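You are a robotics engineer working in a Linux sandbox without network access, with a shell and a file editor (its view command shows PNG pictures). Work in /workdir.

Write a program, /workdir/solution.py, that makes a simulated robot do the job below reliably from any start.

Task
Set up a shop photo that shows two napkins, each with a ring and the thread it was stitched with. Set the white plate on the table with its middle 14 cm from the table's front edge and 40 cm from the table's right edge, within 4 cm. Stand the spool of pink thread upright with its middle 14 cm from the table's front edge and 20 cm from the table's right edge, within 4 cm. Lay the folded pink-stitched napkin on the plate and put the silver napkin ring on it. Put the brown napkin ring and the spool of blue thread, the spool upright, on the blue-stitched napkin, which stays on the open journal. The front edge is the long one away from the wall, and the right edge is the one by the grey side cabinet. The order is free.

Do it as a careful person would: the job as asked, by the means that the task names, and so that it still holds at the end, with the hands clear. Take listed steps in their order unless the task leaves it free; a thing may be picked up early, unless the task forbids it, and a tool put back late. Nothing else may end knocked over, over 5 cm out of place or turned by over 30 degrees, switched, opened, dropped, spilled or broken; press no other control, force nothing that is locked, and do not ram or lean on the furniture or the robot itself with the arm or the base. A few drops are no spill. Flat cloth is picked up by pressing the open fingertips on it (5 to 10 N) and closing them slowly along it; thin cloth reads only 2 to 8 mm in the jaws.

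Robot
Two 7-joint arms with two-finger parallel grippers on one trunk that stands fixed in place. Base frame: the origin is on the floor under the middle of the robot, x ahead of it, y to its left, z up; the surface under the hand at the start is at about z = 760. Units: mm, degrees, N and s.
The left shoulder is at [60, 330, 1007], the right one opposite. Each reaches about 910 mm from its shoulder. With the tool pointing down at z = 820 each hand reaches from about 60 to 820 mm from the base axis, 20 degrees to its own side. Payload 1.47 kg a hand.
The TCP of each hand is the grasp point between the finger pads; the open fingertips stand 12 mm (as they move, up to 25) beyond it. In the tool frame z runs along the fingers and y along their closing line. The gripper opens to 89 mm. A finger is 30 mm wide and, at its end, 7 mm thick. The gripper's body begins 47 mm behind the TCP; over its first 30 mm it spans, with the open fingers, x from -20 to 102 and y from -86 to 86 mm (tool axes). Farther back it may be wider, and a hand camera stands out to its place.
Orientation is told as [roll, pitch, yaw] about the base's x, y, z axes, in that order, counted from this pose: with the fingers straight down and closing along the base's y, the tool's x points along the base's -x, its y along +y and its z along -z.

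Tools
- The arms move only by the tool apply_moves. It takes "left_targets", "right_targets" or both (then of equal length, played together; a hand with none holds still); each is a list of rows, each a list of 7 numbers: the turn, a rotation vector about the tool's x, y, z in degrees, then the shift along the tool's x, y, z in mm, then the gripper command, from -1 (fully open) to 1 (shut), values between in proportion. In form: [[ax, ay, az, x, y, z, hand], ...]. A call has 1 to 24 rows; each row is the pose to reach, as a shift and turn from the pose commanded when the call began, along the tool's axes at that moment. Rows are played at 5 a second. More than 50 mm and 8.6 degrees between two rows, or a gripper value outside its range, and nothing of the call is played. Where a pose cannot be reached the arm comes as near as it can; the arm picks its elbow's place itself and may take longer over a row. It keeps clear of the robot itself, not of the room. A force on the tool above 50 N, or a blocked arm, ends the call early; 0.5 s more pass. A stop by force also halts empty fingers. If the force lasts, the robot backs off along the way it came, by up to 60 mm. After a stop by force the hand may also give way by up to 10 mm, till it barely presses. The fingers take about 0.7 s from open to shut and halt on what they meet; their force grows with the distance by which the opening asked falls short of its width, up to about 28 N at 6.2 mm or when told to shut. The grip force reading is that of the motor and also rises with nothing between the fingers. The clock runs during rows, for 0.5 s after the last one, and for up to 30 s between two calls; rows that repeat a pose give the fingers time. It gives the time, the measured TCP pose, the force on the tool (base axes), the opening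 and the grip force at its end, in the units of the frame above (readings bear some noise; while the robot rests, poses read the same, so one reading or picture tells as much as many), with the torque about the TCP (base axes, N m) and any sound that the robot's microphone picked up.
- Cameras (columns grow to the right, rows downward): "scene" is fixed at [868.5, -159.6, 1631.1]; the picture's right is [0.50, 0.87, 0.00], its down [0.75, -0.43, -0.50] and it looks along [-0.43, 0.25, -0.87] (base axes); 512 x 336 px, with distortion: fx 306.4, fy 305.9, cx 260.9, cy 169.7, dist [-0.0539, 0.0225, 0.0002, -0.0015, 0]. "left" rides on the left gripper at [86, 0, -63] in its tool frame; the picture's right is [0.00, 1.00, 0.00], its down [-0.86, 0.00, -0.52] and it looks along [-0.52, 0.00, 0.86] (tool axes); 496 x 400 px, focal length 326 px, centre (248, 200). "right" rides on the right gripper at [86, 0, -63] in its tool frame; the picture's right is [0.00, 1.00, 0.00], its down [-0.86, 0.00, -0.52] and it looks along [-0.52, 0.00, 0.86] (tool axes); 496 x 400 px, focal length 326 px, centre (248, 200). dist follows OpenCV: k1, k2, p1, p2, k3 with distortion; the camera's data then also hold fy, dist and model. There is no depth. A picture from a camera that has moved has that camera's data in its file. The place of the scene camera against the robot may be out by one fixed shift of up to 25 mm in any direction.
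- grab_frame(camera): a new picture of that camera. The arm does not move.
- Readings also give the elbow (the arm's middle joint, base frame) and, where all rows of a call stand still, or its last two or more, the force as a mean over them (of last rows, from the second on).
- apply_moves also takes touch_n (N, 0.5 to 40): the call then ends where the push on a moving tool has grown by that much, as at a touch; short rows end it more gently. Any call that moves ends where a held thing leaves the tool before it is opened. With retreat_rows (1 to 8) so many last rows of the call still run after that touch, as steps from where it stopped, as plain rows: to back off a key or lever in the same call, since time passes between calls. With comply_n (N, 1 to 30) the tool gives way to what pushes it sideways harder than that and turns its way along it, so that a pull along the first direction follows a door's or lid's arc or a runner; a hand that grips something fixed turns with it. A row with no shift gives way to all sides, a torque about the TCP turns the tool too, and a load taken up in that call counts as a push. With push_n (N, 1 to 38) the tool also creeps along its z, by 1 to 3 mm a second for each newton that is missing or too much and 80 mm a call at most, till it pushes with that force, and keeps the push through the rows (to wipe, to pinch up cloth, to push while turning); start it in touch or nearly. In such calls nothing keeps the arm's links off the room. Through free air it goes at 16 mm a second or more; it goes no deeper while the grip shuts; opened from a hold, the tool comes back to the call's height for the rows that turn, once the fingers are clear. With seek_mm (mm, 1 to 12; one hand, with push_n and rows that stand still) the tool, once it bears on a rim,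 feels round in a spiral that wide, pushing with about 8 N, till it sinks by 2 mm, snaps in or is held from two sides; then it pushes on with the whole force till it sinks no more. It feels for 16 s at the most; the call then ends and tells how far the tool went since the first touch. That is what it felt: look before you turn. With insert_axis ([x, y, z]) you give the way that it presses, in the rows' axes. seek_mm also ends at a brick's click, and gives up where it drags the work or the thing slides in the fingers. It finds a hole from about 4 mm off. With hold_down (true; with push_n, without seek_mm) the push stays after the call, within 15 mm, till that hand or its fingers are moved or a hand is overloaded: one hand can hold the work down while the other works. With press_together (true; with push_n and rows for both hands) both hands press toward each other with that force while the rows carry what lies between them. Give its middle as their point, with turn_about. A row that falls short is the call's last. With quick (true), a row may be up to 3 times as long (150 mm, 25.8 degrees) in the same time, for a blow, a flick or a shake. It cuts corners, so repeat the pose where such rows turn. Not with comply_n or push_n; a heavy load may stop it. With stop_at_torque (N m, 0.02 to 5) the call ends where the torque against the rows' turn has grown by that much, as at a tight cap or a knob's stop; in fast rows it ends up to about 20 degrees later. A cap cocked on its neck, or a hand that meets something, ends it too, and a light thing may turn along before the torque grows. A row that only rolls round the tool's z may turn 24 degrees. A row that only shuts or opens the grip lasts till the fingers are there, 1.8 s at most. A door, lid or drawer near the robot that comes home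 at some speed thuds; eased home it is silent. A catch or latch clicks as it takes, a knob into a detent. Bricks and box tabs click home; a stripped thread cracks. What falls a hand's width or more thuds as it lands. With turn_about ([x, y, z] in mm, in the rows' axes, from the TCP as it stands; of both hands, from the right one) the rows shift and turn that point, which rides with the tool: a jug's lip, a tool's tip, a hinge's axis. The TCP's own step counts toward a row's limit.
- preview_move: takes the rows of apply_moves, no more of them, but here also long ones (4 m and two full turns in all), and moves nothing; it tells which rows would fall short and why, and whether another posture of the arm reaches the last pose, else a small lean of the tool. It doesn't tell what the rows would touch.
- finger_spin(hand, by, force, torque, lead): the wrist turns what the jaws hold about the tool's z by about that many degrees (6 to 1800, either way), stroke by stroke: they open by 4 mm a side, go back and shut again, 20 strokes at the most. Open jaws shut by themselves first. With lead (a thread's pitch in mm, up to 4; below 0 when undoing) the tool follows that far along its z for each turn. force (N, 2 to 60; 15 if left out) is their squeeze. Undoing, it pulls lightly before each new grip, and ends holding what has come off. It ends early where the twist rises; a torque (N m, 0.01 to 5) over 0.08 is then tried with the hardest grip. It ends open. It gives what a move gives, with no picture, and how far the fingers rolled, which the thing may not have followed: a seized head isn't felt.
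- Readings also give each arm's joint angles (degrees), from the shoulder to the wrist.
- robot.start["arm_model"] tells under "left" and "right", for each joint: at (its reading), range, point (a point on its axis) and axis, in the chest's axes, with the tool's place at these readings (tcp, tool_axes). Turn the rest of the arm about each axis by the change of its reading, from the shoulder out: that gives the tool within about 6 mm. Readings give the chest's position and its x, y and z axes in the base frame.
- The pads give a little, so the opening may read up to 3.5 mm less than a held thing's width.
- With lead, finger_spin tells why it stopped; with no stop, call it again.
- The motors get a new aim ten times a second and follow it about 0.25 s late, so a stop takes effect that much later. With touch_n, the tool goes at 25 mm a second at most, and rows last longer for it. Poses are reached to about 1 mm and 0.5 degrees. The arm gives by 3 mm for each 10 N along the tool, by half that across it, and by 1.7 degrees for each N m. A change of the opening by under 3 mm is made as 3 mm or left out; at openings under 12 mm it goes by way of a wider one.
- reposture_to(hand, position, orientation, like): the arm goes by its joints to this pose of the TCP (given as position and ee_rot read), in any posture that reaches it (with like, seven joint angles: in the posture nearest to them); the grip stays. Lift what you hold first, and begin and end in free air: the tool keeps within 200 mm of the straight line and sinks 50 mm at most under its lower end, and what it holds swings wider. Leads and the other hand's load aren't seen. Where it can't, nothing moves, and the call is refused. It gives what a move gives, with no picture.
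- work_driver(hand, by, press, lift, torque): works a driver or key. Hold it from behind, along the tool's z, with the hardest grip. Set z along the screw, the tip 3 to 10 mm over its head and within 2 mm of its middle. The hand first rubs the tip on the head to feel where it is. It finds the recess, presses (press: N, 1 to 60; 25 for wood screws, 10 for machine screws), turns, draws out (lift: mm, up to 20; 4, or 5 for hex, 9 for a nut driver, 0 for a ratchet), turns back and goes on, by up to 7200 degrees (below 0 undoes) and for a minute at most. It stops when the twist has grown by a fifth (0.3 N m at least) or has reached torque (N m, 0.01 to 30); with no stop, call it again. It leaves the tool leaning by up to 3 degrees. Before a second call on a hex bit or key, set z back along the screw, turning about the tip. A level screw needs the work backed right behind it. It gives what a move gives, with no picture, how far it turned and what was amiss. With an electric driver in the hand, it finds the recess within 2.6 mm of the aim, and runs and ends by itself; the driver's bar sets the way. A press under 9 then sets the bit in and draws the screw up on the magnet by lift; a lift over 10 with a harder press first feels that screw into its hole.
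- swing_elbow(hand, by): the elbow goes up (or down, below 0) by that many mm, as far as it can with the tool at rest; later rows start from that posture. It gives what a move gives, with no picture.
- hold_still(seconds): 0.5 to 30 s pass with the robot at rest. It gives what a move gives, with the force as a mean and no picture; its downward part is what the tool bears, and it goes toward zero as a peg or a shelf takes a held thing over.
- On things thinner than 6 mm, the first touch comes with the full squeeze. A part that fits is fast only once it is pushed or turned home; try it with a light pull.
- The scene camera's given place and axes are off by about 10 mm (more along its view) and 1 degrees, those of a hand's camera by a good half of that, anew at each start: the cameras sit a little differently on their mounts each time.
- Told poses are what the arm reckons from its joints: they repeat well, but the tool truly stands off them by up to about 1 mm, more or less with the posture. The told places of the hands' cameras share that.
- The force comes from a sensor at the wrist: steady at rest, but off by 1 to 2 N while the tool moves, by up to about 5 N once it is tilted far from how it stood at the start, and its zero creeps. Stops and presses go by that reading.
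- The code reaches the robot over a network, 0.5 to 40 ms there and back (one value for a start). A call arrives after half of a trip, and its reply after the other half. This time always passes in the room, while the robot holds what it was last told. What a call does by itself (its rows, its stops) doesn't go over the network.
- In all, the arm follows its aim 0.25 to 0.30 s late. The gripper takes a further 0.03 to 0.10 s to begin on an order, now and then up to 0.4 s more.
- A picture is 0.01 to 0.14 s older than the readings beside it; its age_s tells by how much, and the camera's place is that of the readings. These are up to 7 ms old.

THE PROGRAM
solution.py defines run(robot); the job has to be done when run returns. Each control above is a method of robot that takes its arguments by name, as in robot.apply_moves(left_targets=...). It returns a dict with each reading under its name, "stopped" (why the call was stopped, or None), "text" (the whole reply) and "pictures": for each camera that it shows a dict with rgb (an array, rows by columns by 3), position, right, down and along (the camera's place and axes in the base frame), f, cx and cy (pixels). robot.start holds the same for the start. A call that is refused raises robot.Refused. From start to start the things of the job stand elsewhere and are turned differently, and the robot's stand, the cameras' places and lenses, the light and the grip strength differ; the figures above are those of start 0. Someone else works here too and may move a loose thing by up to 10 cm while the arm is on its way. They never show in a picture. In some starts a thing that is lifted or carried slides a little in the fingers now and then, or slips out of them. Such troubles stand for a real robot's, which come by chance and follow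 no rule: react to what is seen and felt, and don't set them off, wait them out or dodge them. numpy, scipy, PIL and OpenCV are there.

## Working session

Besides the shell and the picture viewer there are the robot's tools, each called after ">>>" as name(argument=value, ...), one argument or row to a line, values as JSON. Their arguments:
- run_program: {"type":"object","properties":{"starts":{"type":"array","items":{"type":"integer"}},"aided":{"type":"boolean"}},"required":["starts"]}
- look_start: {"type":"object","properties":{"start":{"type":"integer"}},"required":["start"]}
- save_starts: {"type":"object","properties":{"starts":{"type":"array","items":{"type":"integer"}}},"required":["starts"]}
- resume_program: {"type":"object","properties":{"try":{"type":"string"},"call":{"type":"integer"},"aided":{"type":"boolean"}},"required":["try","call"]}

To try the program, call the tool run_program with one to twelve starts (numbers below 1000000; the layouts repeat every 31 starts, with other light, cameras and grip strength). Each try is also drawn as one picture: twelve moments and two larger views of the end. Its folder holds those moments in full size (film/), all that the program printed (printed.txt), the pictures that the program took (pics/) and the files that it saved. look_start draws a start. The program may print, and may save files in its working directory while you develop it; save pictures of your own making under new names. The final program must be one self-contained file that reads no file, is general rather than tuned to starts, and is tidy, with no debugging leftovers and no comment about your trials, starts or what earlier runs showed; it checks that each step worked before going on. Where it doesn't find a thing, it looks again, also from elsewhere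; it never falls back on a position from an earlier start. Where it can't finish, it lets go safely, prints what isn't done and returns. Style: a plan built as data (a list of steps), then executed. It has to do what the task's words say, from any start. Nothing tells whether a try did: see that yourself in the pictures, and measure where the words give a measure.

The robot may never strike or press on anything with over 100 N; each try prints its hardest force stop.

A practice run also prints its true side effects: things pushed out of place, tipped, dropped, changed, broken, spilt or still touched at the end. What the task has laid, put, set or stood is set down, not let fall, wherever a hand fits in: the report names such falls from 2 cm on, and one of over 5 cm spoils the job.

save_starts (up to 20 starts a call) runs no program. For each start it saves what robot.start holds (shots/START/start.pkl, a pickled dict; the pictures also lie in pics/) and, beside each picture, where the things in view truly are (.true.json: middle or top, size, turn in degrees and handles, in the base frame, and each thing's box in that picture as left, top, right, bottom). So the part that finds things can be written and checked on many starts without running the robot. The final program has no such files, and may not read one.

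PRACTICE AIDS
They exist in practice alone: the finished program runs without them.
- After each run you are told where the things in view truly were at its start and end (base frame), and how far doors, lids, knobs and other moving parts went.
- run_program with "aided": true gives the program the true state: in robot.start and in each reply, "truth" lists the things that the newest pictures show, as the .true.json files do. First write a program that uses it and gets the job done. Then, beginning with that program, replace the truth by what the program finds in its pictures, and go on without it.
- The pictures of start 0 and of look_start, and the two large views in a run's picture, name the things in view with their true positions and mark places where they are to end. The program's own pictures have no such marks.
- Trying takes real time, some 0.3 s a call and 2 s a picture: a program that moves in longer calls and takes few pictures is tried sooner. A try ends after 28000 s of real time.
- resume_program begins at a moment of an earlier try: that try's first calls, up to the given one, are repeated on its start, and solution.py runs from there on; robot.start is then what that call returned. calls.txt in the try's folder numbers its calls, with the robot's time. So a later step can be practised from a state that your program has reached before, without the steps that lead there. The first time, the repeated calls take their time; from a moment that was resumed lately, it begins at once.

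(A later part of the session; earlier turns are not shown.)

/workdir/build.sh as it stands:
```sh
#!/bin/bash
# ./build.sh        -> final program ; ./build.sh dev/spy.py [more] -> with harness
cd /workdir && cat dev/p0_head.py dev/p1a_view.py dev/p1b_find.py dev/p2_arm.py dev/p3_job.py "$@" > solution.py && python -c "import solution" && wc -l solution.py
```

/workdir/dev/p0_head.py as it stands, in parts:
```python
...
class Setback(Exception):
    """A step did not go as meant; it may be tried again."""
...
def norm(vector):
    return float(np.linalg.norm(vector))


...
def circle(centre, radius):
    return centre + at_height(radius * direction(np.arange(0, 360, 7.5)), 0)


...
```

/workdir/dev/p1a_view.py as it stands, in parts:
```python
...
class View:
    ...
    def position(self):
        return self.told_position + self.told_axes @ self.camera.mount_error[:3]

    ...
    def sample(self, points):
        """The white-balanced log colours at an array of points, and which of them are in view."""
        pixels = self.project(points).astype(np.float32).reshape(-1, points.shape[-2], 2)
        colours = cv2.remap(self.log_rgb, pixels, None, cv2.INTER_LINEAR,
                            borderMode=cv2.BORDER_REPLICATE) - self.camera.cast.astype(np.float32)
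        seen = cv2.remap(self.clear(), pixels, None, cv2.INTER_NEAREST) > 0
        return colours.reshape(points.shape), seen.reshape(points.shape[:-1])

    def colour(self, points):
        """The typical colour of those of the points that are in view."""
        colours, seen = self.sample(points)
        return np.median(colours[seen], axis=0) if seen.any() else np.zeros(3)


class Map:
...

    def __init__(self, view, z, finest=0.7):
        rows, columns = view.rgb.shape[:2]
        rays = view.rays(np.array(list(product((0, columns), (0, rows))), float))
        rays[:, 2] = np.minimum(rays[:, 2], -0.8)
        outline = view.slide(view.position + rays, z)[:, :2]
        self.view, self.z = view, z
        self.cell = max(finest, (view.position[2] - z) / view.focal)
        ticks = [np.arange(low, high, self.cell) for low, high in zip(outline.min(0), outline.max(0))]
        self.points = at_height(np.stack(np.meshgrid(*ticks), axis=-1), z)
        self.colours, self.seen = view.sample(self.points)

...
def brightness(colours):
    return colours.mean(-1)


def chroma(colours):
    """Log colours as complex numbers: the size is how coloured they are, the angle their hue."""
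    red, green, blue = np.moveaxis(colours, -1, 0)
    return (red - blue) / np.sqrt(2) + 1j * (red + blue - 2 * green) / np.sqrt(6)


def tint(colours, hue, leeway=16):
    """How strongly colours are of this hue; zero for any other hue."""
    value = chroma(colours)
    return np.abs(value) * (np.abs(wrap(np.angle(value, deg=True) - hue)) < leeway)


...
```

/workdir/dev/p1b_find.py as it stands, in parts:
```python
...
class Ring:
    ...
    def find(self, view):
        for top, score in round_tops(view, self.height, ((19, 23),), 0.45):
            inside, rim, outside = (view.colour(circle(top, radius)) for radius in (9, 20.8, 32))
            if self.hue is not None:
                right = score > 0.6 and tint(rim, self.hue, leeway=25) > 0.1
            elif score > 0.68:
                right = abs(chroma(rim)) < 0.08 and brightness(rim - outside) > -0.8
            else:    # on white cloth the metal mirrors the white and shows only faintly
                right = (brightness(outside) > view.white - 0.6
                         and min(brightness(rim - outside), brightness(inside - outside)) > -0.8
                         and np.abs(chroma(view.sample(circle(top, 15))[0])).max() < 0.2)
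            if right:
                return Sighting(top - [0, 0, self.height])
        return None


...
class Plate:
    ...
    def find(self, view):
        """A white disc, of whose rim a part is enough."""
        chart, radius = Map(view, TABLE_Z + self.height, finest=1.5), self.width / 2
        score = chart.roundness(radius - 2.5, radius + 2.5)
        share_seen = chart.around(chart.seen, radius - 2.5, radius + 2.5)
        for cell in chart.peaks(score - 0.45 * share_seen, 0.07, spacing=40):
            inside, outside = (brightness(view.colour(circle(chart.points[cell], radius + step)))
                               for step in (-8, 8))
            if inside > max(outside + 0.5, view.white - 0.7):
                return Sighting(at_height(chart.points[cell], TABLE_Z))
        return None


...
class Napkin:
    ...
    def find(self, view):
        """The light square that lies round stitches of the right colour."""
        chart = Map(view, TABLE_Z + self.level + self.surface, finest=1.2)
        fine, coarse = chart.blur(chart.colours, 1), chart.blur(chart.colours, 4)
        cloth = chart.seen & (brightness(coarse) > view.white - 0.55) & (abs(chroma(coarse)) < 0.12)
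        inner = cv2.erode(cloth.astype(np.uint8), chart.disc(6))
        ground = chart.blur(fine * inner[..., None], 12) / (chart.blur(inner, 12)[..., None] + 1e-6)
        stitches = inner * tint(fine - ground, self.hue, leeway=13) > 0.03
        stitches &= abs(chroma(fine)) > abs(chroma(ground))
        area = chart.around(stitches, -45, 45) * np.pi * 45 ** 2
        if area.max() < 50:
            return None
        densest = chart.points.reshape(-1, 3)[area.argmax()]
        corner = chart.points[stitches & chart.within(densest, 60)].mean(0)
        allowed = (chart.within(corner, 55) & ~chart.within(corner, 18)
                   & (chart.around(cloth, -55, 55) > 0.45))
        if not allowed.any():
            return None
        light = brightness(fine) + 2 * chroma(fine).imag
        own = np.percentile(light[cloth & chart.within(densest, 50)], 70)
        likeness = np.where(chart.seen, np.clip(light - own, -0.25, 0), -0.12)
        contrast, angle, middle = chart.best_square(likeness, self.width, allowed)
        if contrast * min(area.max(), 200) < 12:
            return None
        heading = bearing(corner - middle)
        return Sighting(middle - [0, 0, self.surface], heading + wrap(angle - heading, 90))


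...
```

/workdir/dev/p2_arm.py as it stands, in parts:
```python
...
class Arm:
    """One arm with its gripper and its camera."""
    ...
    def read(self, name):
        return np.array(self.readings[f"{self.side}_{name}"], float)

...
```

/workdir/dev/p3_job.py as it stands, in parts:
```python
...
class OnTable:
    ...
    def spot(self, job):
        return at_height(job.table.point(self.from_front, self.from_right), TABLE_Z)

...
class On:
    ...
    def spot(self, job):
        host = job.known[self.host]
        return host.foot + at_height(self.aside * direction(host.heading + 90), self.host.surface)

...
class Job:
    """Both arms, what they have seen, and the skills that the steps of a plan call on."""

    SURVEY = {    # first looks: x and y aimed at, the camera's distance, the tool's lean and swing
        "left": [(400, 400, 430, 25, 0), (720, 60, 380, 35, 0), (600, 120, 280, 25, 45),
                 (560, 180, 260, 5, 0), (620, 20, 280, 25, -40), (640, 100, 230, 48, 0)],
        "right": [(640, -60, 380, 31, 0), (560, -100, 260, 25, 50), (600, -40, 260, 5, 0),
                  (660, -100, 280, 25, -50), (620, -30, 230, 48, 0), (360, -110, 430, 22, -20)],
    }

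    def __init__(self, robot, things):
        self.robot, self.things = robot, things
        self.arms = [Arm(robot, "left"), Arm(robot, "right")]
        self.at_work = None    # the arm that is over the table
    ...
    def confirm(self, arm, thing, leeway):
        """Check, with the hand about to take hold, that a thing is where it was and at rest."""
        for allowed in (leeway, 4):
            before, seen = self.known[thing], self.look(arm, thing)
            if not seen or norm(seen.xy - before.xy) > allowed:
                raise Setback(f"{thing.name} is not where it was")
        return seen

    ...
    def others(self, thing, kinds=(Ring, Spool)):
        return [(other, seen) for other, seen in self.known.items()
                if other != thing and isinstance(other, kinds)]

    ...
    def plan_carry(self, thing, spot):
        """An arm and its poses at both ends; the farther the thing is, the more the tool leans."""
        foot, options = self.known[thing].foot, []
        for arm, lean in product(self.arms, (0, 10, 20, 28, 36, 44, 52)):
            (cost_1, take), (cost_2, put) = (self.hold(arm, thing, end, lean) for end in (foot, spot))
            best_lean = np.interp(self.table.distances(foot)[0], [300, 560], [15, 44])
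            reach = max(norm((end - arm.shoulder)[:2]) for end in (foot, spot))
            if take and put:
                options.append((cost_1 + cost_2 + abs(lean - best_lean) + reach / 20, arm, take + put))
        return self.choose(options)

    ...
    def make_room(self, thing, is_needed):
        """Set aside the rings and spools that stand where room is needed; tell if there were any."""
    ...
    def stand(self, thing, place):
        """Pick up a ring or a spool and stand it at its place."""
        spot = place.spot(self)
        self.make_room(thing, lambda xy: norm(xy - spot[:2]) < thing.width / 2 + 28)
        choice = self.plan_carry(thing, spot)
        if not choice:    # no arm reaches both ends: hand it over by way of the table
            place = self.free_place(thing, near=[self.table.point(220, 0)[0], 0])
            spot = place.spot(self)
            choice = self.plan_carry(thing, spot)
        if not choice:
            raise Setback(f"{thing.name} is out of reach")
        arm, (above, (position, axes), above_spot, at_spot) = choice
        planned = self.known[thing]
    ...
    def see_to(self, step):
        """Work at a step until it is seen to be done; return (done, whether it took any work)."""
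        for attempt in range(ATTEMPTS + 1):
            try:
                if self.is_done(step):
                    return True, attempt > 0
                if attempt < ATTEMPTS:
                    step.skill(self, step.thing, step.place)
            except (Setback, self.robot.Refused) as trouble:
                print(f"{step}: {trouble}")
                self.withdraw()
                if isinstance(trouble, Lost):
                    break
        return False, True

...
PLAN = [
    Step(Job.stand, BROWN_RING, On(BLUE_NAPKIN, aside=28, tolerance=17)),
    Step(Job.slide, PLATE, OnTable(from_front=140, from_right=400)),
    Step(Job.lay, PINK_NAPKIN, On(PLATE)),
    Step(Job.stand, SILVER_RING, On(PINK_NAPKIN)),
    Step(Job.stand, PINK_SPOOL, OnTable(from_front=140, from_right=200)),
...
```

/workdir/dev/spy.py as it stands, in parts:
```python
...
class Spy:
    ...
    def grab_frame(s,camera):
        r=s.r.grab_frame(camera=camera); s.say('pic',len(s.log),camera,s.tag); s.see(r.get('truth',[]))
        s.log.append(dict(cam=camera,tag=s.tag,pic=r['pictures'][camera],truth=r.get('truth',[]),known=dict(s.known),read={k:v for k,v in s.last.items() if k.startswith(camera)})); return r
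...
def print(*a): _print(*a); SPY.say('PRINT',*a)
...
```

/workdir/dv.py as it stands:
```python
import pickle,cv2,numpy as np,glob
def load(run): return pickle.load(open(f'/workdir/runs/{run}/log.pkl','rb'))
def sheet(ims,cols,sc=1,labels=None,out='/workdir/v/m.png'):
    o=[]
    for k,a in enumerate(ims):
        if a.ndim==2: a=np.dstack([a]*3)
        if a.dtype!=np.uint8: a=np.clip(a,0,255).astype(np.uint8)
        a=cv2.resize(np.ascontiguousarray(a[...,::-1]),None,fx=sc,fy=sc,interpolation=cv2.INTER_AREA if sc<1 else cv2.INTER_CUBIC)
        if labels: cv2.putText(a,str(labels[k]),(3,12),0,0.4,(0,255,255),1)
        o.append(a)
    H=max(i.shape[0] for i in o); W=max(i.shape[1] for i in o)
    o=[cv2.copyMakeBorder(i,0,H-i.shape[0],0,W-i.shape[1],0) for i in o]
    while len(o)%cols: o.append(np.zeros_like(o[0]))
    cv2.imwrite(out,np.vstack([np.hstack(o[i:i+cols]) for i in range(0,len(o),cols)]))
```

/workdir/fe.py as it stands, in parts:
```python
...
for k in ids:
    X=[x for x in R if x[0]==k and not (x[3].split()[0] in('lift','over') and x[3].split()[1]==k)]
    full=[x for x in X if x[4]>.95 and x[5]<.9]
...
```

View /workdir/v/m.png

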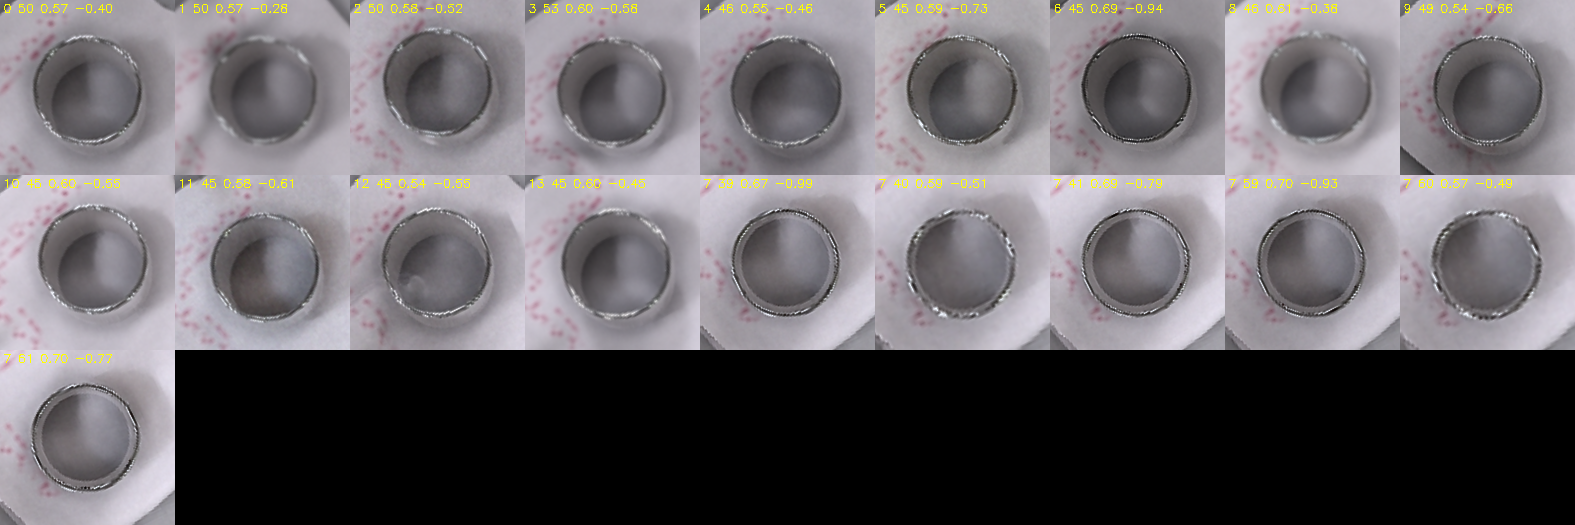

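```bash
cd /workdir && python - <<'E'
s=open('dev/p1b_find.py').read()
a=s.index("            inside, rim, outside = (view"); b=s.index("            if right:")
s=s[:a]+'''            wall = np.concatenate([circle(top, radius) for radius in (19.5, 20.5, 21.5)])
            rim, outside = view.colour(wall), brightness(view.colour(circle(top, 32)))
            dark = np.percentile(brightness(view.sample(wall)[0]), 70) < outside - 0.7
            if self.hue is not None:
                right = score > 0.6 and tint(rim, self.hue, leeway=30) > (0.03 if dark else 0.09)
            else:    # on white cloth the metal mirrors the white and shows only faintly
                plain = np.abs(chroma(view.sample(circle(top, 15))[0])).max() < 0.2
                clear = score > 0.64 or (plain and outside > view.white - 0.6)
                right = clear and not dark and abs(chroma(rim)) < 0.075
'''+s[b:]
s=s.replace("TABLE_Z + self.height, finest=1.5)","TABLE_Z + self.height, finest=1.5, margin=90)")
s=s.replace("self.surface, finest=1.2)","self.surface, finest=1.2, margin=50)")
open('dev/p1b_find.py','w').write(s)
s=open('dev/p1a_view.py').read()
s=s.replace("finest=0.7):","finest=0.7, margin=0.0):")
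s=s.replace("        ticks = [np.arange(low, high, self.cell) for low, high in zip(outline.min(0), outline.max(0))]","        ticks = [np.arange(low - margin, high + margin, self.cell)\n                 for low, high in zip(outline.min(0), outline.max(0))]")
s=s.replace("        self.view, self.z = view, z\n        self.cell = max","        self.z, self.cell = z, max")
open('dev/p1a_view.py','w').write(s)
s=open('dev/p3_job.py').read()
s=s.replace('''(720, 60, 380, 35, 0), (600, 120, 280, 25, 45),
                 (560, 180, 260, 5, 0), (620, 20, 280, 25, -40), (640, 100, 230, 48, 0)]''','''(700, 30, 380, 35, 0), (560, -30, 280, 25, 45),
                 (580, -60, 260, 5, 0), (620, -70, 280, 25, -40), (620, -100, 240, 48, 0)]''')
s=s.replace("[300, 560], [15, 44]","[400, 560], [28, 44]")
s=s.replace('''            if not seen or norm(seen.xy - before.xy) > allowed:
                raise Setback(f"{thing.name} is not where it was")
''','''            if not seen:
                self.failed.append((thing, arm.axes))
            if not seen or norm(seen.xy - before.xy) > allowed:
                raise Setback(f"{thing.name} is not seen where it was")
''')
s=s.replace('''        self.make_room(thing, lambda xy: norm(xy - spot[:2]) < thing.width / 2 + 28)
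''','''        for other, seen in self.others(thing, Plate):
            if not place.host and norm(seen.xy - spot[:2]) < (other.width + thing.width) / 2 + 10:
                raise Setback(f"{other.name} is in the way")
        self.make_room(thing, lambda xy: norm(xy - spot[:2]) < thing.width / 2 + 28)
''')
s=s.replace('print(f"{step}: {trouble}")','print(f"Setback with {step.thing.name}: {trouble}")')
open('dev/p3_job.py','w').write(s)
s=open('fe.py').read()
s=s.replace("x[3].split()[1]==k)]","x[3].split()[1]==k) and not (x[3].split()[0] in ('lift','over','follow') and k not in('bnap','pnap','plate')) and x[3]!=('follow lay' if k=='pnap' else '')]")
open('fe.py','w').write(s)
E
cat > dev/x1.py <<'E'
_play=Arm.play
def play(self,poses,**o):
    r=_play(self,poses,**o)
    if ('stand:silver' in SPY.tag or 'stand:brown' in SPY.tag) and sys._getframe(1).f_code.co_name in('lower_until_borne','set_opening') and self.position[1]>0: SPY.grab_frame(self.side)
    return r
Arm.play=play
del PLAN[4:]
ROUNDS=1
E
cat > lg.sh <<'E'
#!/bin/bash
# compact log: lg.sh run [egrep pattern]
grep -v "^[0-9.]* \(locate\|survey\)" /workdir/runs/$1/log.txt | grep -E "${2:-pic|saw|MISS|TRUE|CAL|PRINT|PREVIEW|stopped}" | cut -c1-150 | sed 's/\.0\([],]\)/\1/g; s/ None//g; s/the force on the tool changed.*/touch/' | awk '/^pic/{printf "\n%s",$0;next}/^   /{printf " |%s",$0;next}{printf "\n%s",$0}' | grep -v "^pic [0-9]* [a-z]* survey$" | tr -s ' ' | cut -c1-230
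E
chmod +x lg.sh; ./build.sh dev/spy.py dev/x1.py; python fe.py '0*'
```

```text
1103 solution.py
== brown full 147 missed 1 err [0.113, 0.211, 0.475, 1.276, 2.458, 3.061, 5.886] all err [0.113, 0.231, 0.543, 1.383, 2.657, 3.325, 5.886] t 0.12
   miss ('010_start4', 54, 'locate:blue') 0.28
== silver full 124 missed 0 err [0.126, 0.171, 0.698, 1.884, 9.205, 12.538, 21.512] all err [0.126, 0.214, 0.716, 1.933, 8.206, 12.602, 528.874] t 0.00
   off ('010_start4', 54, 'locate:blue') vis 0.00 obl 1.92 err 529 [771. 170. 760.] 
   off ('008_start9', 58, 'final') vis 1.00 obl 0.54 err 22 [325. 227. 785.] 
   off ('008_start10', 54, 'final') vis 1.00 obl 0.21 err 15 [402. 188. 785.] 
   off ('007_start2', 59, 'final') vis 1.00 obl 0.19 err 13 [449. 178. 785.] 
   off ('008_start6', 54, 'final') vis 1.00 obl 0.23 err 12 [449. 137. 785.] 
   off ('007_start3', 62, 'final') vis 1.00 obl 0.23 err 12 [402. 141. 785.] 
   off ('008_start13', 54, 'final') vis 1.00 obl 0.20 err 12 [349. 188. 785.] 
   off ('010_start7', 56, 'locate:plate') vis 1.00 obl 0.20 err 12 [361. 249. 785.] 
   off ('010_start7', 55, 'locate:plate') vis 1.00 obl 0.20 err 12 [361. 249. 785.] 
   off ('008_start8', 55, 'final') vis 1.00 obl 0.22 err 11 [399. 191. 785.] 
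   off ('010_start7', 58, 'locate:pnap') vis 1.00 obl 0.22 err 10 [358. 248. 776.] 
   off ('010_start7', 57, 'locate:pnap') vis 1.00 obl 0.22 err 10 [358. 248. 776.] 
== pink full 240 missed 18 err [0.081, 0.217, 0.441, 1.483, 8.149, 9.266, 9.559] all err [0.081, 0.237, 0.463, 1.526, 7.696, 9.185, 9.559] t 0.17
   miss ('010_start4', 38, 'confirm:pink stand:pink') 0.51
   miss ('010_start4', 40, 'confirm:pink stand:pink') 0.52
   miss ('010_start4', 42, 'confirm:pink stand:pink') 0.54
   miss ('010_start4', 44, 'confirm:pink stand:pink') 0.52
   miss ('010_start4', 46, 'confirm:pink stand:pink') 0.52
   miss ('010_start4', 71, 'confirm:pink stand:pink') 0.52
   miss ('010_start4', 73, 'confirm:pink stand:pink') 0.53
   miss ('010_start4', 75, 'confirm:pink stand:pink') 0.53
   off ('010_start4', 99, 'confirm:plate slide') vis 1.00 obl 0.37 err 10 [352.  82. 768.] 
   off ('010_start4', 37, 'locate:pink') vis 1.00 obl 0.10 err 9 [353.  81. 760.] 
   off ('010_start4', 62, 'confirm:plate slide') vis 1.00 obl 0.37 err 9 [352.  81. 768.] 
   off ('010_start4', 60, 'confirm:plate slide') vis 1.00 obl 0.38 err 9 [352.  81. 768.] 
   off ('010_start4', 103, 'confirm:plate slide') vis 1.00 obl 0.36 err 9 [353.  81. 768.] 
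   off ('010_start4', 58, 'confirm:plate slide') vis 1.00 obl 0.38 err 9 [352.  81. 768.] 
   off ('010_start4', 101, 'confirm:plate slide') vis 1.00 obl 0.38 err 9 [352.  81. 768.] 
   off ('010_start4', 93, 'confirm:plate slide') vis 1.00 obl 0.35 err 9 [352.  81. 768.] 
   off ('010_start4', 66, 'confirm:plate slide') vis 1.00 obl 0.38 err 9 [353.  81. 768.] 
   off ('010_start4', 68, 'confirm:plate slide') vis 1.00 obl 0.37 err 9 [353.  81. 768.] 
   off ('010_start4', 97, 'confirm:plate slide') vis 1.00 obl 0.37 err 9 [353.  81. 768.] 
   off ('010_start4', 95, 'confirm:plate slide') vis 1.00 obl 0.37 err 9 [352.  81. 768.] 
== blue full 137 missed 6 err [0.089, 0.122, 0.49, 1.221, 2.388, 4.495, 6.139] all err [0.089, 0.126, 0.496, 1.302, 2.6, 4.724, 8.852] t 0.00
   miss ('010_start4', 84, 'locate:blue') 0.01
   miss ('010_start4', 85, 'locate:blue') 0.01
   miss ('010_start4', 87, 'locate:blue') 0.01
   miss ('010_start4', 121, 'locate:blue') 0.01
   miss ('010_start4', 122, 'locate:blue') 0.0
   miss ('010_start4', 124, 'locate:blue') 0.01
   off ('007_start1', 2, 'calib') vis 0.85 obl 0.89 err 9 [ 867. -201.  768.] 
   off ('008_start6', 11, 'calib') vis 0.60 obl 1.23 err 9 [ 662. -178.  768.] 
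== plate full 109 missed 0 err [0.208, 0.352, 0.57, 1.301, 2.3, 3.357, 3.989] all err [0.142, 0.305, 0.595, 1.519, 2.785, 3.527, 11.282] t 0.04
   off ('007_start1', 6, 'calib') vis 0.17 obl 0.92 err 11 [464.  56. 760.] 
== pnap full 96 missed 0 err [0.031, 0.185, 0.486, 2.023, 4.373, 5.043, 5.502] all err [0.031, 0.199, 0.529, 2.178, 4.676, 6.694, 8.146] t 0.09
   off ('007_start2', 48, 'over silver') vis 0.88 obl 0.64 err 8 [439. 182. 763.] 
   off ('010_start7', 62, 'locate:pink') vis 0.48 obl 0.79 err 7 [345. 244. 763.] 
== bnap full 88 missed 0 err [0.421, 0.67, 1.342, 2.258, 3.779, 4.483, 5.414] all err [0.421, 0.635, 1.259, 2.314, 3.866, 4.582, 5.414] t 0.08
```

>>> run_program(
  starts=[4,7,9],
  aided=true,
)

```text
start 4: the program ran to its end; ended at 247 s after 202 calls; force stops 0; side effects: none; picture: runs/011_start4/film.png
truly, at the start (base frame, mm): white plate middle [359.0, 136.0, 768.0], turned -96.0 degrees; table front strip top [345.0, 630.0, 760.0], turned -90.0 degrees; thread spool middle [575.0, -82.0, 783.0], turned -124.0 degrees; thread spool middle [764.0, -87.0, 783.0], turned 141.0 degrees; blue stitched napkin middle [766.0, 143.0, 785.0], its own corners [[850.0, 118.0, 783.0], [848.0, 124.0, 785.0], [844.0, 121.0, 786.0], [845.0, 119.0, 786.0]], 27% lying open; napkin ring middle [446.0, -32.0, 774.0], turned 15.0 degrees; pink stitched napkin middle [345.0, 510.0, 762.0], its own corners [[258.0, 510.0, 761.0], [261.0, 505.0, 762.0], [263.0, 508.0, 763.0], [262.0, 511.0, 763.0]], 27% lying open; napkin ring middle [297.0, -64.0, 774.0], turned -150.0 degrees; right clip lever middle [564.0, 70.0, 788.0], turned to -1.3 degrees (shut -29.0, open 20.0); binder clip middle [552.0, 61.0, 780.0], turned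 -52.0 degrees; left clip lever middle [562.0, 448.0, 788.0], turned to -1.4 degrees (shut -29.0, open 20.0); binder clip middle [549.0, 456.0, 780.0], turned -123.0 degrees; art journal middle [719.0, 166.0, 775.0], turned -90.0 degrees; napkin box lid middle [700.0, 393.0, 808.0], turned to -0.0 degrees (shut 0.0, open 150.0); stained plastic board middle [727.0, 129.0, 767.0], turned -90.0 degrees
truly, at the end (base frame, mm): white plate middle [353.0, 252.0, 768.0], turned -97.0 degrees; table front strip top [345.0, 630.0, 760.0], turned -90.0 degrees; thread spool middle [575.0, -82.0, 783.0], turned -124.0 degrees; thread spool middle [764.0, -87.0, 783.0], turned 141.0 degrees; blue stitched napkin middle [766.0, 143.0, 785.0], its own corners [[850.0, 118.0, 783.0], [848.0, 124.0, 785.0], [844.0, 121.0, 786.0], [845.0, 119.0, 786.0]], 27% lying open; napkin ring middle [772.0, 172.0, 799.0], turned 84.0 degrees; pink stitched napkin middle [351.0, 255.0, 769.0], its own corners [[265.0, 253.0, 775.0], [269.0, 254.0, 775.0], [271.0, 255.0, 775.0], [270.0, 259.0, 776.0]], 25% lying open; napkin ring middle [351.0, 255.0, 782.0], turned -133.0 degrees; left clip lever middle [562.0, 448.0, 788.0], turned to -1.4 degrees (shut -29.0, open 20.0); binder clip middle [549.0, 456.0, 780.0], turned -123.0 degrees; napkin box lid middle [700.0, 393.0, 808.0], turned to -0.0 degrees (shut 0.0, open 150.0); red stitched napkin middle [704.0, 395.0, 786.0], its own corners [[630.0, 439.0, 786.0], [630.0, 436.0, 786.0], [634.0, 437.0, 788.0], [634.0, 440.0, 788.0]], 27% lying open; clear napkin box middle [704.0, 394.0, 795.0], turned -76.0 degrees; ink pencil middle [687.0, 566.0, 768.0], turned -90.0 degrees; ink pencil middle [689.0, 577.0, 768.0], turned -90.0 degrees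; ink pencil middle [690.0, 588.0, 768.0], turned -90.0 degrees
truly, parts that move: right clip lever turns from -29 (shut) to 20 (open) degrees: -1.3 at the start, -1.3 to -1.3 on the way, -1.3 at the end; left clip lever turns from -29 (shut) to 20 (open) degrees: -1.4 at the start, -1.4 to -1.4 on the way, -1.4 at the end; napkin box lid turns from 0 (shut) to 150 (open) degrees: -0 at the start, -0 to -0 on the way, -0 at the end; journal cover turns from 180 (shut) to 0 (open) degrees: -0 at the start, -0 to -0 on the way, -0 at the end; basket handle turns from 0 (shut) to 180 (open) degrees: -0 at the start, -0 to -0 on the way, -0 at the end
Setback with the brown ring: the brown ring is not seen where it was
Everything is in its place.
clock 246.8 pics 60

start 7: the program ran to its end; ended at 224 s after 180 calls; force stops 0; side effects: none; picture: runs/011_start7/film.png
truly, at the start (base frame, mm): white plate middle [325.0, 167.0, 768.0], turned 154.0 degrees; table front strip top [345.0, 630.0, 760.0], turned -90.0 degrees; thread spool middle [514.0, -94.0, 783.0], turned -61.0 degrees; thread spool middle [694.0, -107.0, 783.0], turned -95.0 degrees; blue stitched napkin middle [766.0, 143.0, 785.0], its own corners [[850.0, 118.0, 783.0], [848.0, 124.0, 785.0], [844.0, 121.0, 786.0], [845.0, 119.0, 786.0]], 27% lying open; napkin ring middle [447.0, -10.0, 774.0], turned -94.0 degrees; pink stitched napkin middle [345.0, 510.0, 762.0], its own corners [[258.0, 510.0, 761.0], [261.0, 505.0, 762.0], [263.0, 508.0, 763.0], [262.0, 511.0, 763.0]], 27% lying open; napkin ring middle [323.0, -33.0, 774.0], turned 76.0 degrees; right clip lever middle [564.0, 70.0, 788.0], turned to -1.3 degrees (shut -29.0, open 20.0); binder clip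 middle [552.0, 61.0, 780.0], turned -52.0 degrees; left clip lever middle [562.0, 448.0, 788.0], turned to -1.4 degrees (shut -29.0, open 20.0); binder clip middle [549.0, 456.0, 780.0], turned -123.0 degrees; art journal middle [719.0, 166.0, 775.0], turned -90.0 degrees; napkin box lid middle [700.0, 393.0, 808.0], turned to -0.0 degrees (shut 0.0, open 150.0); clear napkin box middle [704.0, 394.0, 795.0], turned -76.0 degrees; red stitched napkin middle [704.0, 395.0, 786.0], its own corners [[630.0, 439.0, 786.0], [630.0, 436.0, 786.0], [634.0, 437.0, 788.0], [634.0, 440.0, 788.0]], 27% lying open
truly, at the end (base frame, mm): white plate middle [353.0, 252.0, 768.0], turned 153.0 degrees; table front strip top [345.0, 630.0, 760.0], turned -90.0 degrees; thread spool middle [514.0, -94.0, 783.0], turned -61.0 degrees; thread spool middle [694.0, -107.0, 783.0], turned -95.0 degrees; blue stitched napkin middle [766.0, 143.0, 785.0], its own corners [[850.0, 118.0, 783.0], [848.0, 124.0, 785.0], [844.0, 121.0, 786.0], [845.0, 119.0, 786.0]], 27% lying open; napkin ring middle [772.0, 172.0, 799.0], turned -60.0 degrees; pink stitched napkin middle [350.0, 253.0, 769.0], its own corners [[264.0, 251.0, 776.0], [268.0, 252.0, 775.0], [270.0, 253.0, 776.0], [269.0, 256.0, 776.0]], 25% lying open; napkin ring middle [351.0, 255.0, 782.0], turned 87.0 degrees; left clip lever middle [562.0, 448.0, 788.0], turned to -1.4 degrees (shut -29.0, open 20.0); binder clip middle [549.0, 456.0, 780.0], turned -123.0 degrees; napkin box lid middle [700.0, 393.0, 808.0], turned to -0.0 degrees (shut 0.0, open 150.0); red stitched napkin middle [704.0, 395.0, 786.0], its own corners [[630.0, 439.0, 786.0], [630.0, 436.0, 786.0], [634.0, 437.0, 788.0], [634.0, 440.0, 788.0]],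 27% lying open; clear napkin box middle [704.0, 394.0, 795.0], turned -76.0 degrees; ink pencil middle [687.0, 566.0, 768.0], turned -90.0 degrees; ink pencil middle [689.0, 577.0, 768.0], turned -90.0 degrees; ink pencil middle [690.0, 588.0, 768.0], turned -90.0 degrees
truly, parts that move: right clip lever turns from -29 (shut) to 20 (open) degrees: -1.3 at the start, -1.3 to -1.3 on the way, -1.3 at the end; left clip lever turns from -29 (shut) to 20 (open) degrees: -1.4 at the start, -1.4 to -1.4 on the way, -1.4 at the end; napkin box lid turns from 0 (shut) to 150 (open) degrees: -0 at the start, -0 to -0 on the way, -0 at the end; journal cover turns from 180 (shut) to 0 (open) degrees: -0 at the start, -0 to -0 on the way, -0 at the end; basket handle turns from 0 (shut) to 180 (open) degrees: -0 at the start, -0 to -0 on the way, -0 at the end
Everything is in its place.
clock 223.8 pics 53

start 9: the program ran to its end; ended at 232 s after 172 calls; force stops 0; side effects: none; picture: runs/011_start9/film.png
truly, at the start (base frame, mm): white plate middle [316.0, 251.0, 768.0], turned 153.0 degrees; table front strip top [345.0, 530.0, 760.0], turned -90.0 degrees; thread spool middle [540.0, -190.0, 783.0], turned -90.0 degrees; thread spool middle [593.0, -182.0, 783.0], turned 119.0 degrees; blue stitched napkin middle [766.0, 43.0, 785.0], its own corners [[850.0, 18.0, 783.0], [848.0, 24.0, 785.0], [844.0, 21.0, 786.0], [845.0, 19.0, 786.0]], 27% lying open; napkin ring middle [464.0, -142.0, 774.0], turned 34.0 degrees; pink stitched napkin middle [345.0, 410.0, 762.0], its own corners [[258.0, 408.0, 761.0], [261.0, 404.0, 762.0], [263.0, 408.0, 763.0], [262.0, 411.0, 763.0]], 27% lying open; napkin ring middle [291.0, -153.0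, 774.0], turned -117.0 degrees; right clip lever middle [564.0, -30.0, 788.0], turned to -1.3 degrees (shut -29.0, open 20.0); binder clip middle [552.0, -39.0, 780.0], turned -52.0 degrees; left clip lever middle [562.0, 348.0, 788.0], turned to -1.4 degrees (shut -29.0, open 20.0); binder clip middle [549.0, 356.0, 780.0], turned -123.0 degrees; napkin box lid middle [700.0, 293.0, 808.0], turned to -0.0 degrees (shut 0.0, open 150.0); art journal middle [719.0, 66.0, 775.0], turned -90.0 degrees; clear napkin box middle [704.0, 294.0, 795.0], turned -76.0 degrees; red stitched napkin middle [704.0, 295.0, 786.0], its own corners [[630.0, 339.0, 786.0], [630.0, 336.0, 786.0], [634.0, 337.0, 788.0], [634.0, 340.0, 788.0]], 27% lying open
truly, at the end (base frame, mm): white plate middle [355.0, 152.0, 768.0], turned 154.0 degrees; table front strip top [345.0, 530.0, 760.0], turned -90.0 degrees; thread spool middle [540.0, -190.0, 783.0], turned -90.0 degrees; thread spool middle [593.0, -182.0, 783.0], turned 119.0 degrees; blue stitched napkin middle [766.0, 43.0, 785.0], its own corners [[850.0, 18.0, 783.0], [848.0, 24.0, 785.0], [844.0, 21.0, 786.0], [845.0, 19.0, 786.0]], 27% lying open; napkin ring middle [773.0, 70.0, 799.0], turned 62.0 degrees; pink stitched napkin middle [351.0, 167.0, 773.0], its own corners [[269.0, 186.0, 777.0], [276.0, 157.0, 774.0], [273.0, 148.0, 776.0], [273.0, 157.0, 781.0]], 25% lying open; napkin ring middle [351.0, 155.0, 785.0], turned -84.0 degrees; left clip lever middle [562.0, 348.0, 788.0], turned to -1.4 degrees (shut -29.0, open 20.0); binder clip middle [549.0, 356.0, 780.0], turned -123.0 degrees; ink pencil middle [687.0, 466.0, 768.0], turned -90.0 degrees; ink pencil middle [688.0, 477.0, 768.0], turned -90.0 degrees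; ink pencil middle [687.0, 498.0, 768.0], turned -90.0 degrees; ink pencil middle [690.0, 488.0, 768.0], turned -90.0 degrees; ink pencil middle [688.0, 509.0, 768.0], turned -90.0 degrees; ink pencil middle [690.0, 519.0, 768.0], turned -90.0 degrees
truly, parts that move: right clip lever turns from -29 (shut) to 20 (open) degrees: -1.3 at the start, -1.3 to -1.3 on the way, -1.3 at the end; left clip lever turns from -29 (shut) to 20 (open) degrees: -1.4 at the start, -1.4 to -1.4 on the way, -1.4 at the end; napkin box lid turns from 0 (shut) to 150 (open) degrees: -0 at the start, -0 to -0 on the way, -0 at the end; journal cover turns from 180 (shut) to 0 (open) degrees: -0 at the start, -0 to -0 on the way, -0 at the end; basket handle turns from 0 (shut) to 180 (open) degrees: -0 at the start, -0 to -0 on the way, -0 at the end
Everything is in its place.
clock 232.1 pics 49
```

```bash
cd /workdir && ./lg.sh 011_start9 'CAL|lay|stand:silver|TRUE|PRINT|saw|MISS' | tail -n +3 | cut -c1-180; ./lg.sh 011_start4 'CAL|PRINT|TRUE|MISS|PREV'; ./lg.sh 011_start7 'CAL|PRINT|MISS|PREV'; python - <<'E'
from dv import *
ims=[];lab=[]
for r in ('011_start9','011_start7'):
    L=load(r)
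    for tag in ('follow lay','locate:pnap','follow stand:silver','locate:silver'):
        I=[i for i,e in enumerate(L) if e['tag']==tag]; i=I[1] if tag=='locate:pnap' else I[-1]
        ims.append(L[i]['pic']['rgb']); lab.append(f'{r} {i} {tag}')
L=load('010_start4')
for i in (54,84): ims.append(L[i]['pic']['rgb']); lab.append(i)
sheet(ims,4,.8,lab)
E
```

```text
CAL 6 965 [ 5.6 0.9 10.7 -0.1 0.3 0.2] | saw bnap [765. 44.6 783. ] -15 err 1.8 | saw brown [ 464.6 -141.4 760. ] 0 err 0.9 | saw brown [ 465.3 -141. 760. ] 0 err 1.6 | saw brown [
142.6 lay right [441.3, -461, 1004.5] F [0.1, 0.4, 0] w 88.8 0.1 
143.6 lay right [440.2, -459.5, 1007.6] F [0.2, 0.2, 0] w 88.8 0.0 
145.2 lay left [346.4, 410.3, 894.4] F [0.2, 0.1, 0] w 88.5 0.0 
146.4 lay left [346.8, 409.6, 835.1] F [0.2, 0, 0] w 88.5 0.1 
pic 34 left confirm:pnap lay | saw pnap [345.7 410.1 763. ] 180 err 1.3 
pic 35 left confirm:pnap lay | saw pnap [345.8 410.2 763. ] 180 err 1.4 
147.9 lay left [345.5, 410.4, 818.4] F [0.2, 0.1, -0.1] w 88.5 0.0 
151.0 lay left [346.3, 410.3, 774.6] F [0, -0.2, 1.4] w 88.8 0.8 stopped in row 13 (left hand): touch
152.4 lay left [346.6, 410.7, 774.1] F [-1.5, 0.2, 7.7] w 89.1 2.0 
165.0 lay left [346.7, 410.7, 787.1] F [0.5, -0.5, 6.9] w 6.3 3.7 
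167.2 lay left [345.2, 410.3, 857.5] F [0.2, -0.1, -0.2] w 3.6 26.8 
171.7 lay left [355.2, 152.9, 862.5] F [0, 0.1, -0.2] w 3.6 26.7 
pic 36 left follow lay | TRUE pnap [345, 409, 762] -> [354, 153, 836] 869.0 0.1
175.4 lay left [354.7, 152.6, 797.8] F [0.2, 0, 1] w 3.6 27.1 stopped in row 15 (left hand): touch
176.8 lay left [355.1, 153.1, 795.7] F [0, -0.2, 2.5] w 3.6 27.3 
189.0 lay left [354.9, 153.1, 780.5] F [-0.2, 0.7, 4.7] w 89.1 1.2 
190.6 lay left [354.7, 153, 893.4] F [0.1, 0.1, -0.1] w 88.8 0.0 | TRUE pnap [354, 153, 836] -> [352, 167, 774] 790.0 0.25 | saw pnap [353.7 155.2 763. ] -180 err 11.9 | saw plate 
201.5 stand:silver left [281.5, -130.6, 845.8] F [0.3, 0.2, 0] w 65.7 0.1 
pic 41 left confirm:silver stand:silver | saw silver [ 292.2 -153. 760. ] 0 err 1.2 
pic 42 left confirm:silver stand:silver | saw silver [ 292.2 -153.1 760. ] 0 err 1.2 
203.1 stand:silver left [282.5, -132.6, 846.1] F [0.4, 0.2, -0.1] w 65.7 0.0 
206.3 stand:silver left [290, -148.3, 793.8] F [0.4, 0.2, 0] w 65.7 0.2 
208.5 stand:silver left [289.7, -148, 793.7] F [0.4, 0.1, 0.3] w 45.6 8.8 
209.7 stand:silver left [289.7, -148, 793.8] F [0.3, 0.3, 0.3] w 45.6 25.3 
211.4 stand:silver left [283.2, -133.6, 837.6] F [0.3, 0.2, -0.4] w 45.6 25.9 
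216.6 stand:silver left [346.3, 159.1, 837.5] F [0.3, 0.1, -0.4] w 45.6 25.2 
pic 43 left follow stand:silver | TRUE silver [291, -153, 774] -> [350, 156, 818] 0
219.8 stand:silver left [346.4, 159.3, 807.1] F [0.3, 0.1, -0.3] w 45.6 25.6 
220.8 stand:silver left [346.5, 159.1, 806.2] F [0.2, 0.1, -0.1] w 45.6 25.5 
pic 44 left stand:silver | TRUE silver [350, 156, 818] -> [351, 156, 786] 0
221.8 stand:silver left [346.5, 159.3, 804.2] F [0.4, 0.1, 0.6] w 45.6 25.0 
pic 45 left stand:silver
223.6 stand:silver left [346.5, 159.5, 804.1] F [0.2, 0.2, 0] w 59.1 0.0 
pic 46 left stand:silver | TRUE silver [351, 156, 785] -> [351, 155, 785] 4
225.4 stand:silver left [330.6, 168.9, 853.8] F [0.3, 0.1, -0.1] w 59.1 0.0 | saw pnap [352.1 155.5 763. ] -180 err 11.5 | saw pnap [353. 155.2 763. ] -180 err 12.0 | saw silver [3
PRINT Everything is in its place.

CAL 6 199 [ 1.4 2.7 3.4 -0. 0.1 -0.2]
CAL 6 769 [ 1.6 -0.2 -2.8 0.1 -1.2 0.6] | TRUE brown [446, -32, 774] -> [380, -53, 774] 0 | MISS brown
PRINT Setback with the brown ring: the brown ring is not seen where it was | TRUE brown [380, -53, 774] -> [378, -54, 774] 0 | TRUE brown [378, -54, 774] -> [772, 171, 818] 0 | TRUE brown [772, 171, 818] -> [773, 172, 806] 0 | TRU
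PRINT Everything is in its place.

CAL 6 963 [ 0.5 -3.7 2.9 0.4 -0.3 0.3]
CAL 6 687 [ 0.8 1.2 6. -0.5 0.4 -0. ]
PRINT Everything is in its place.
```

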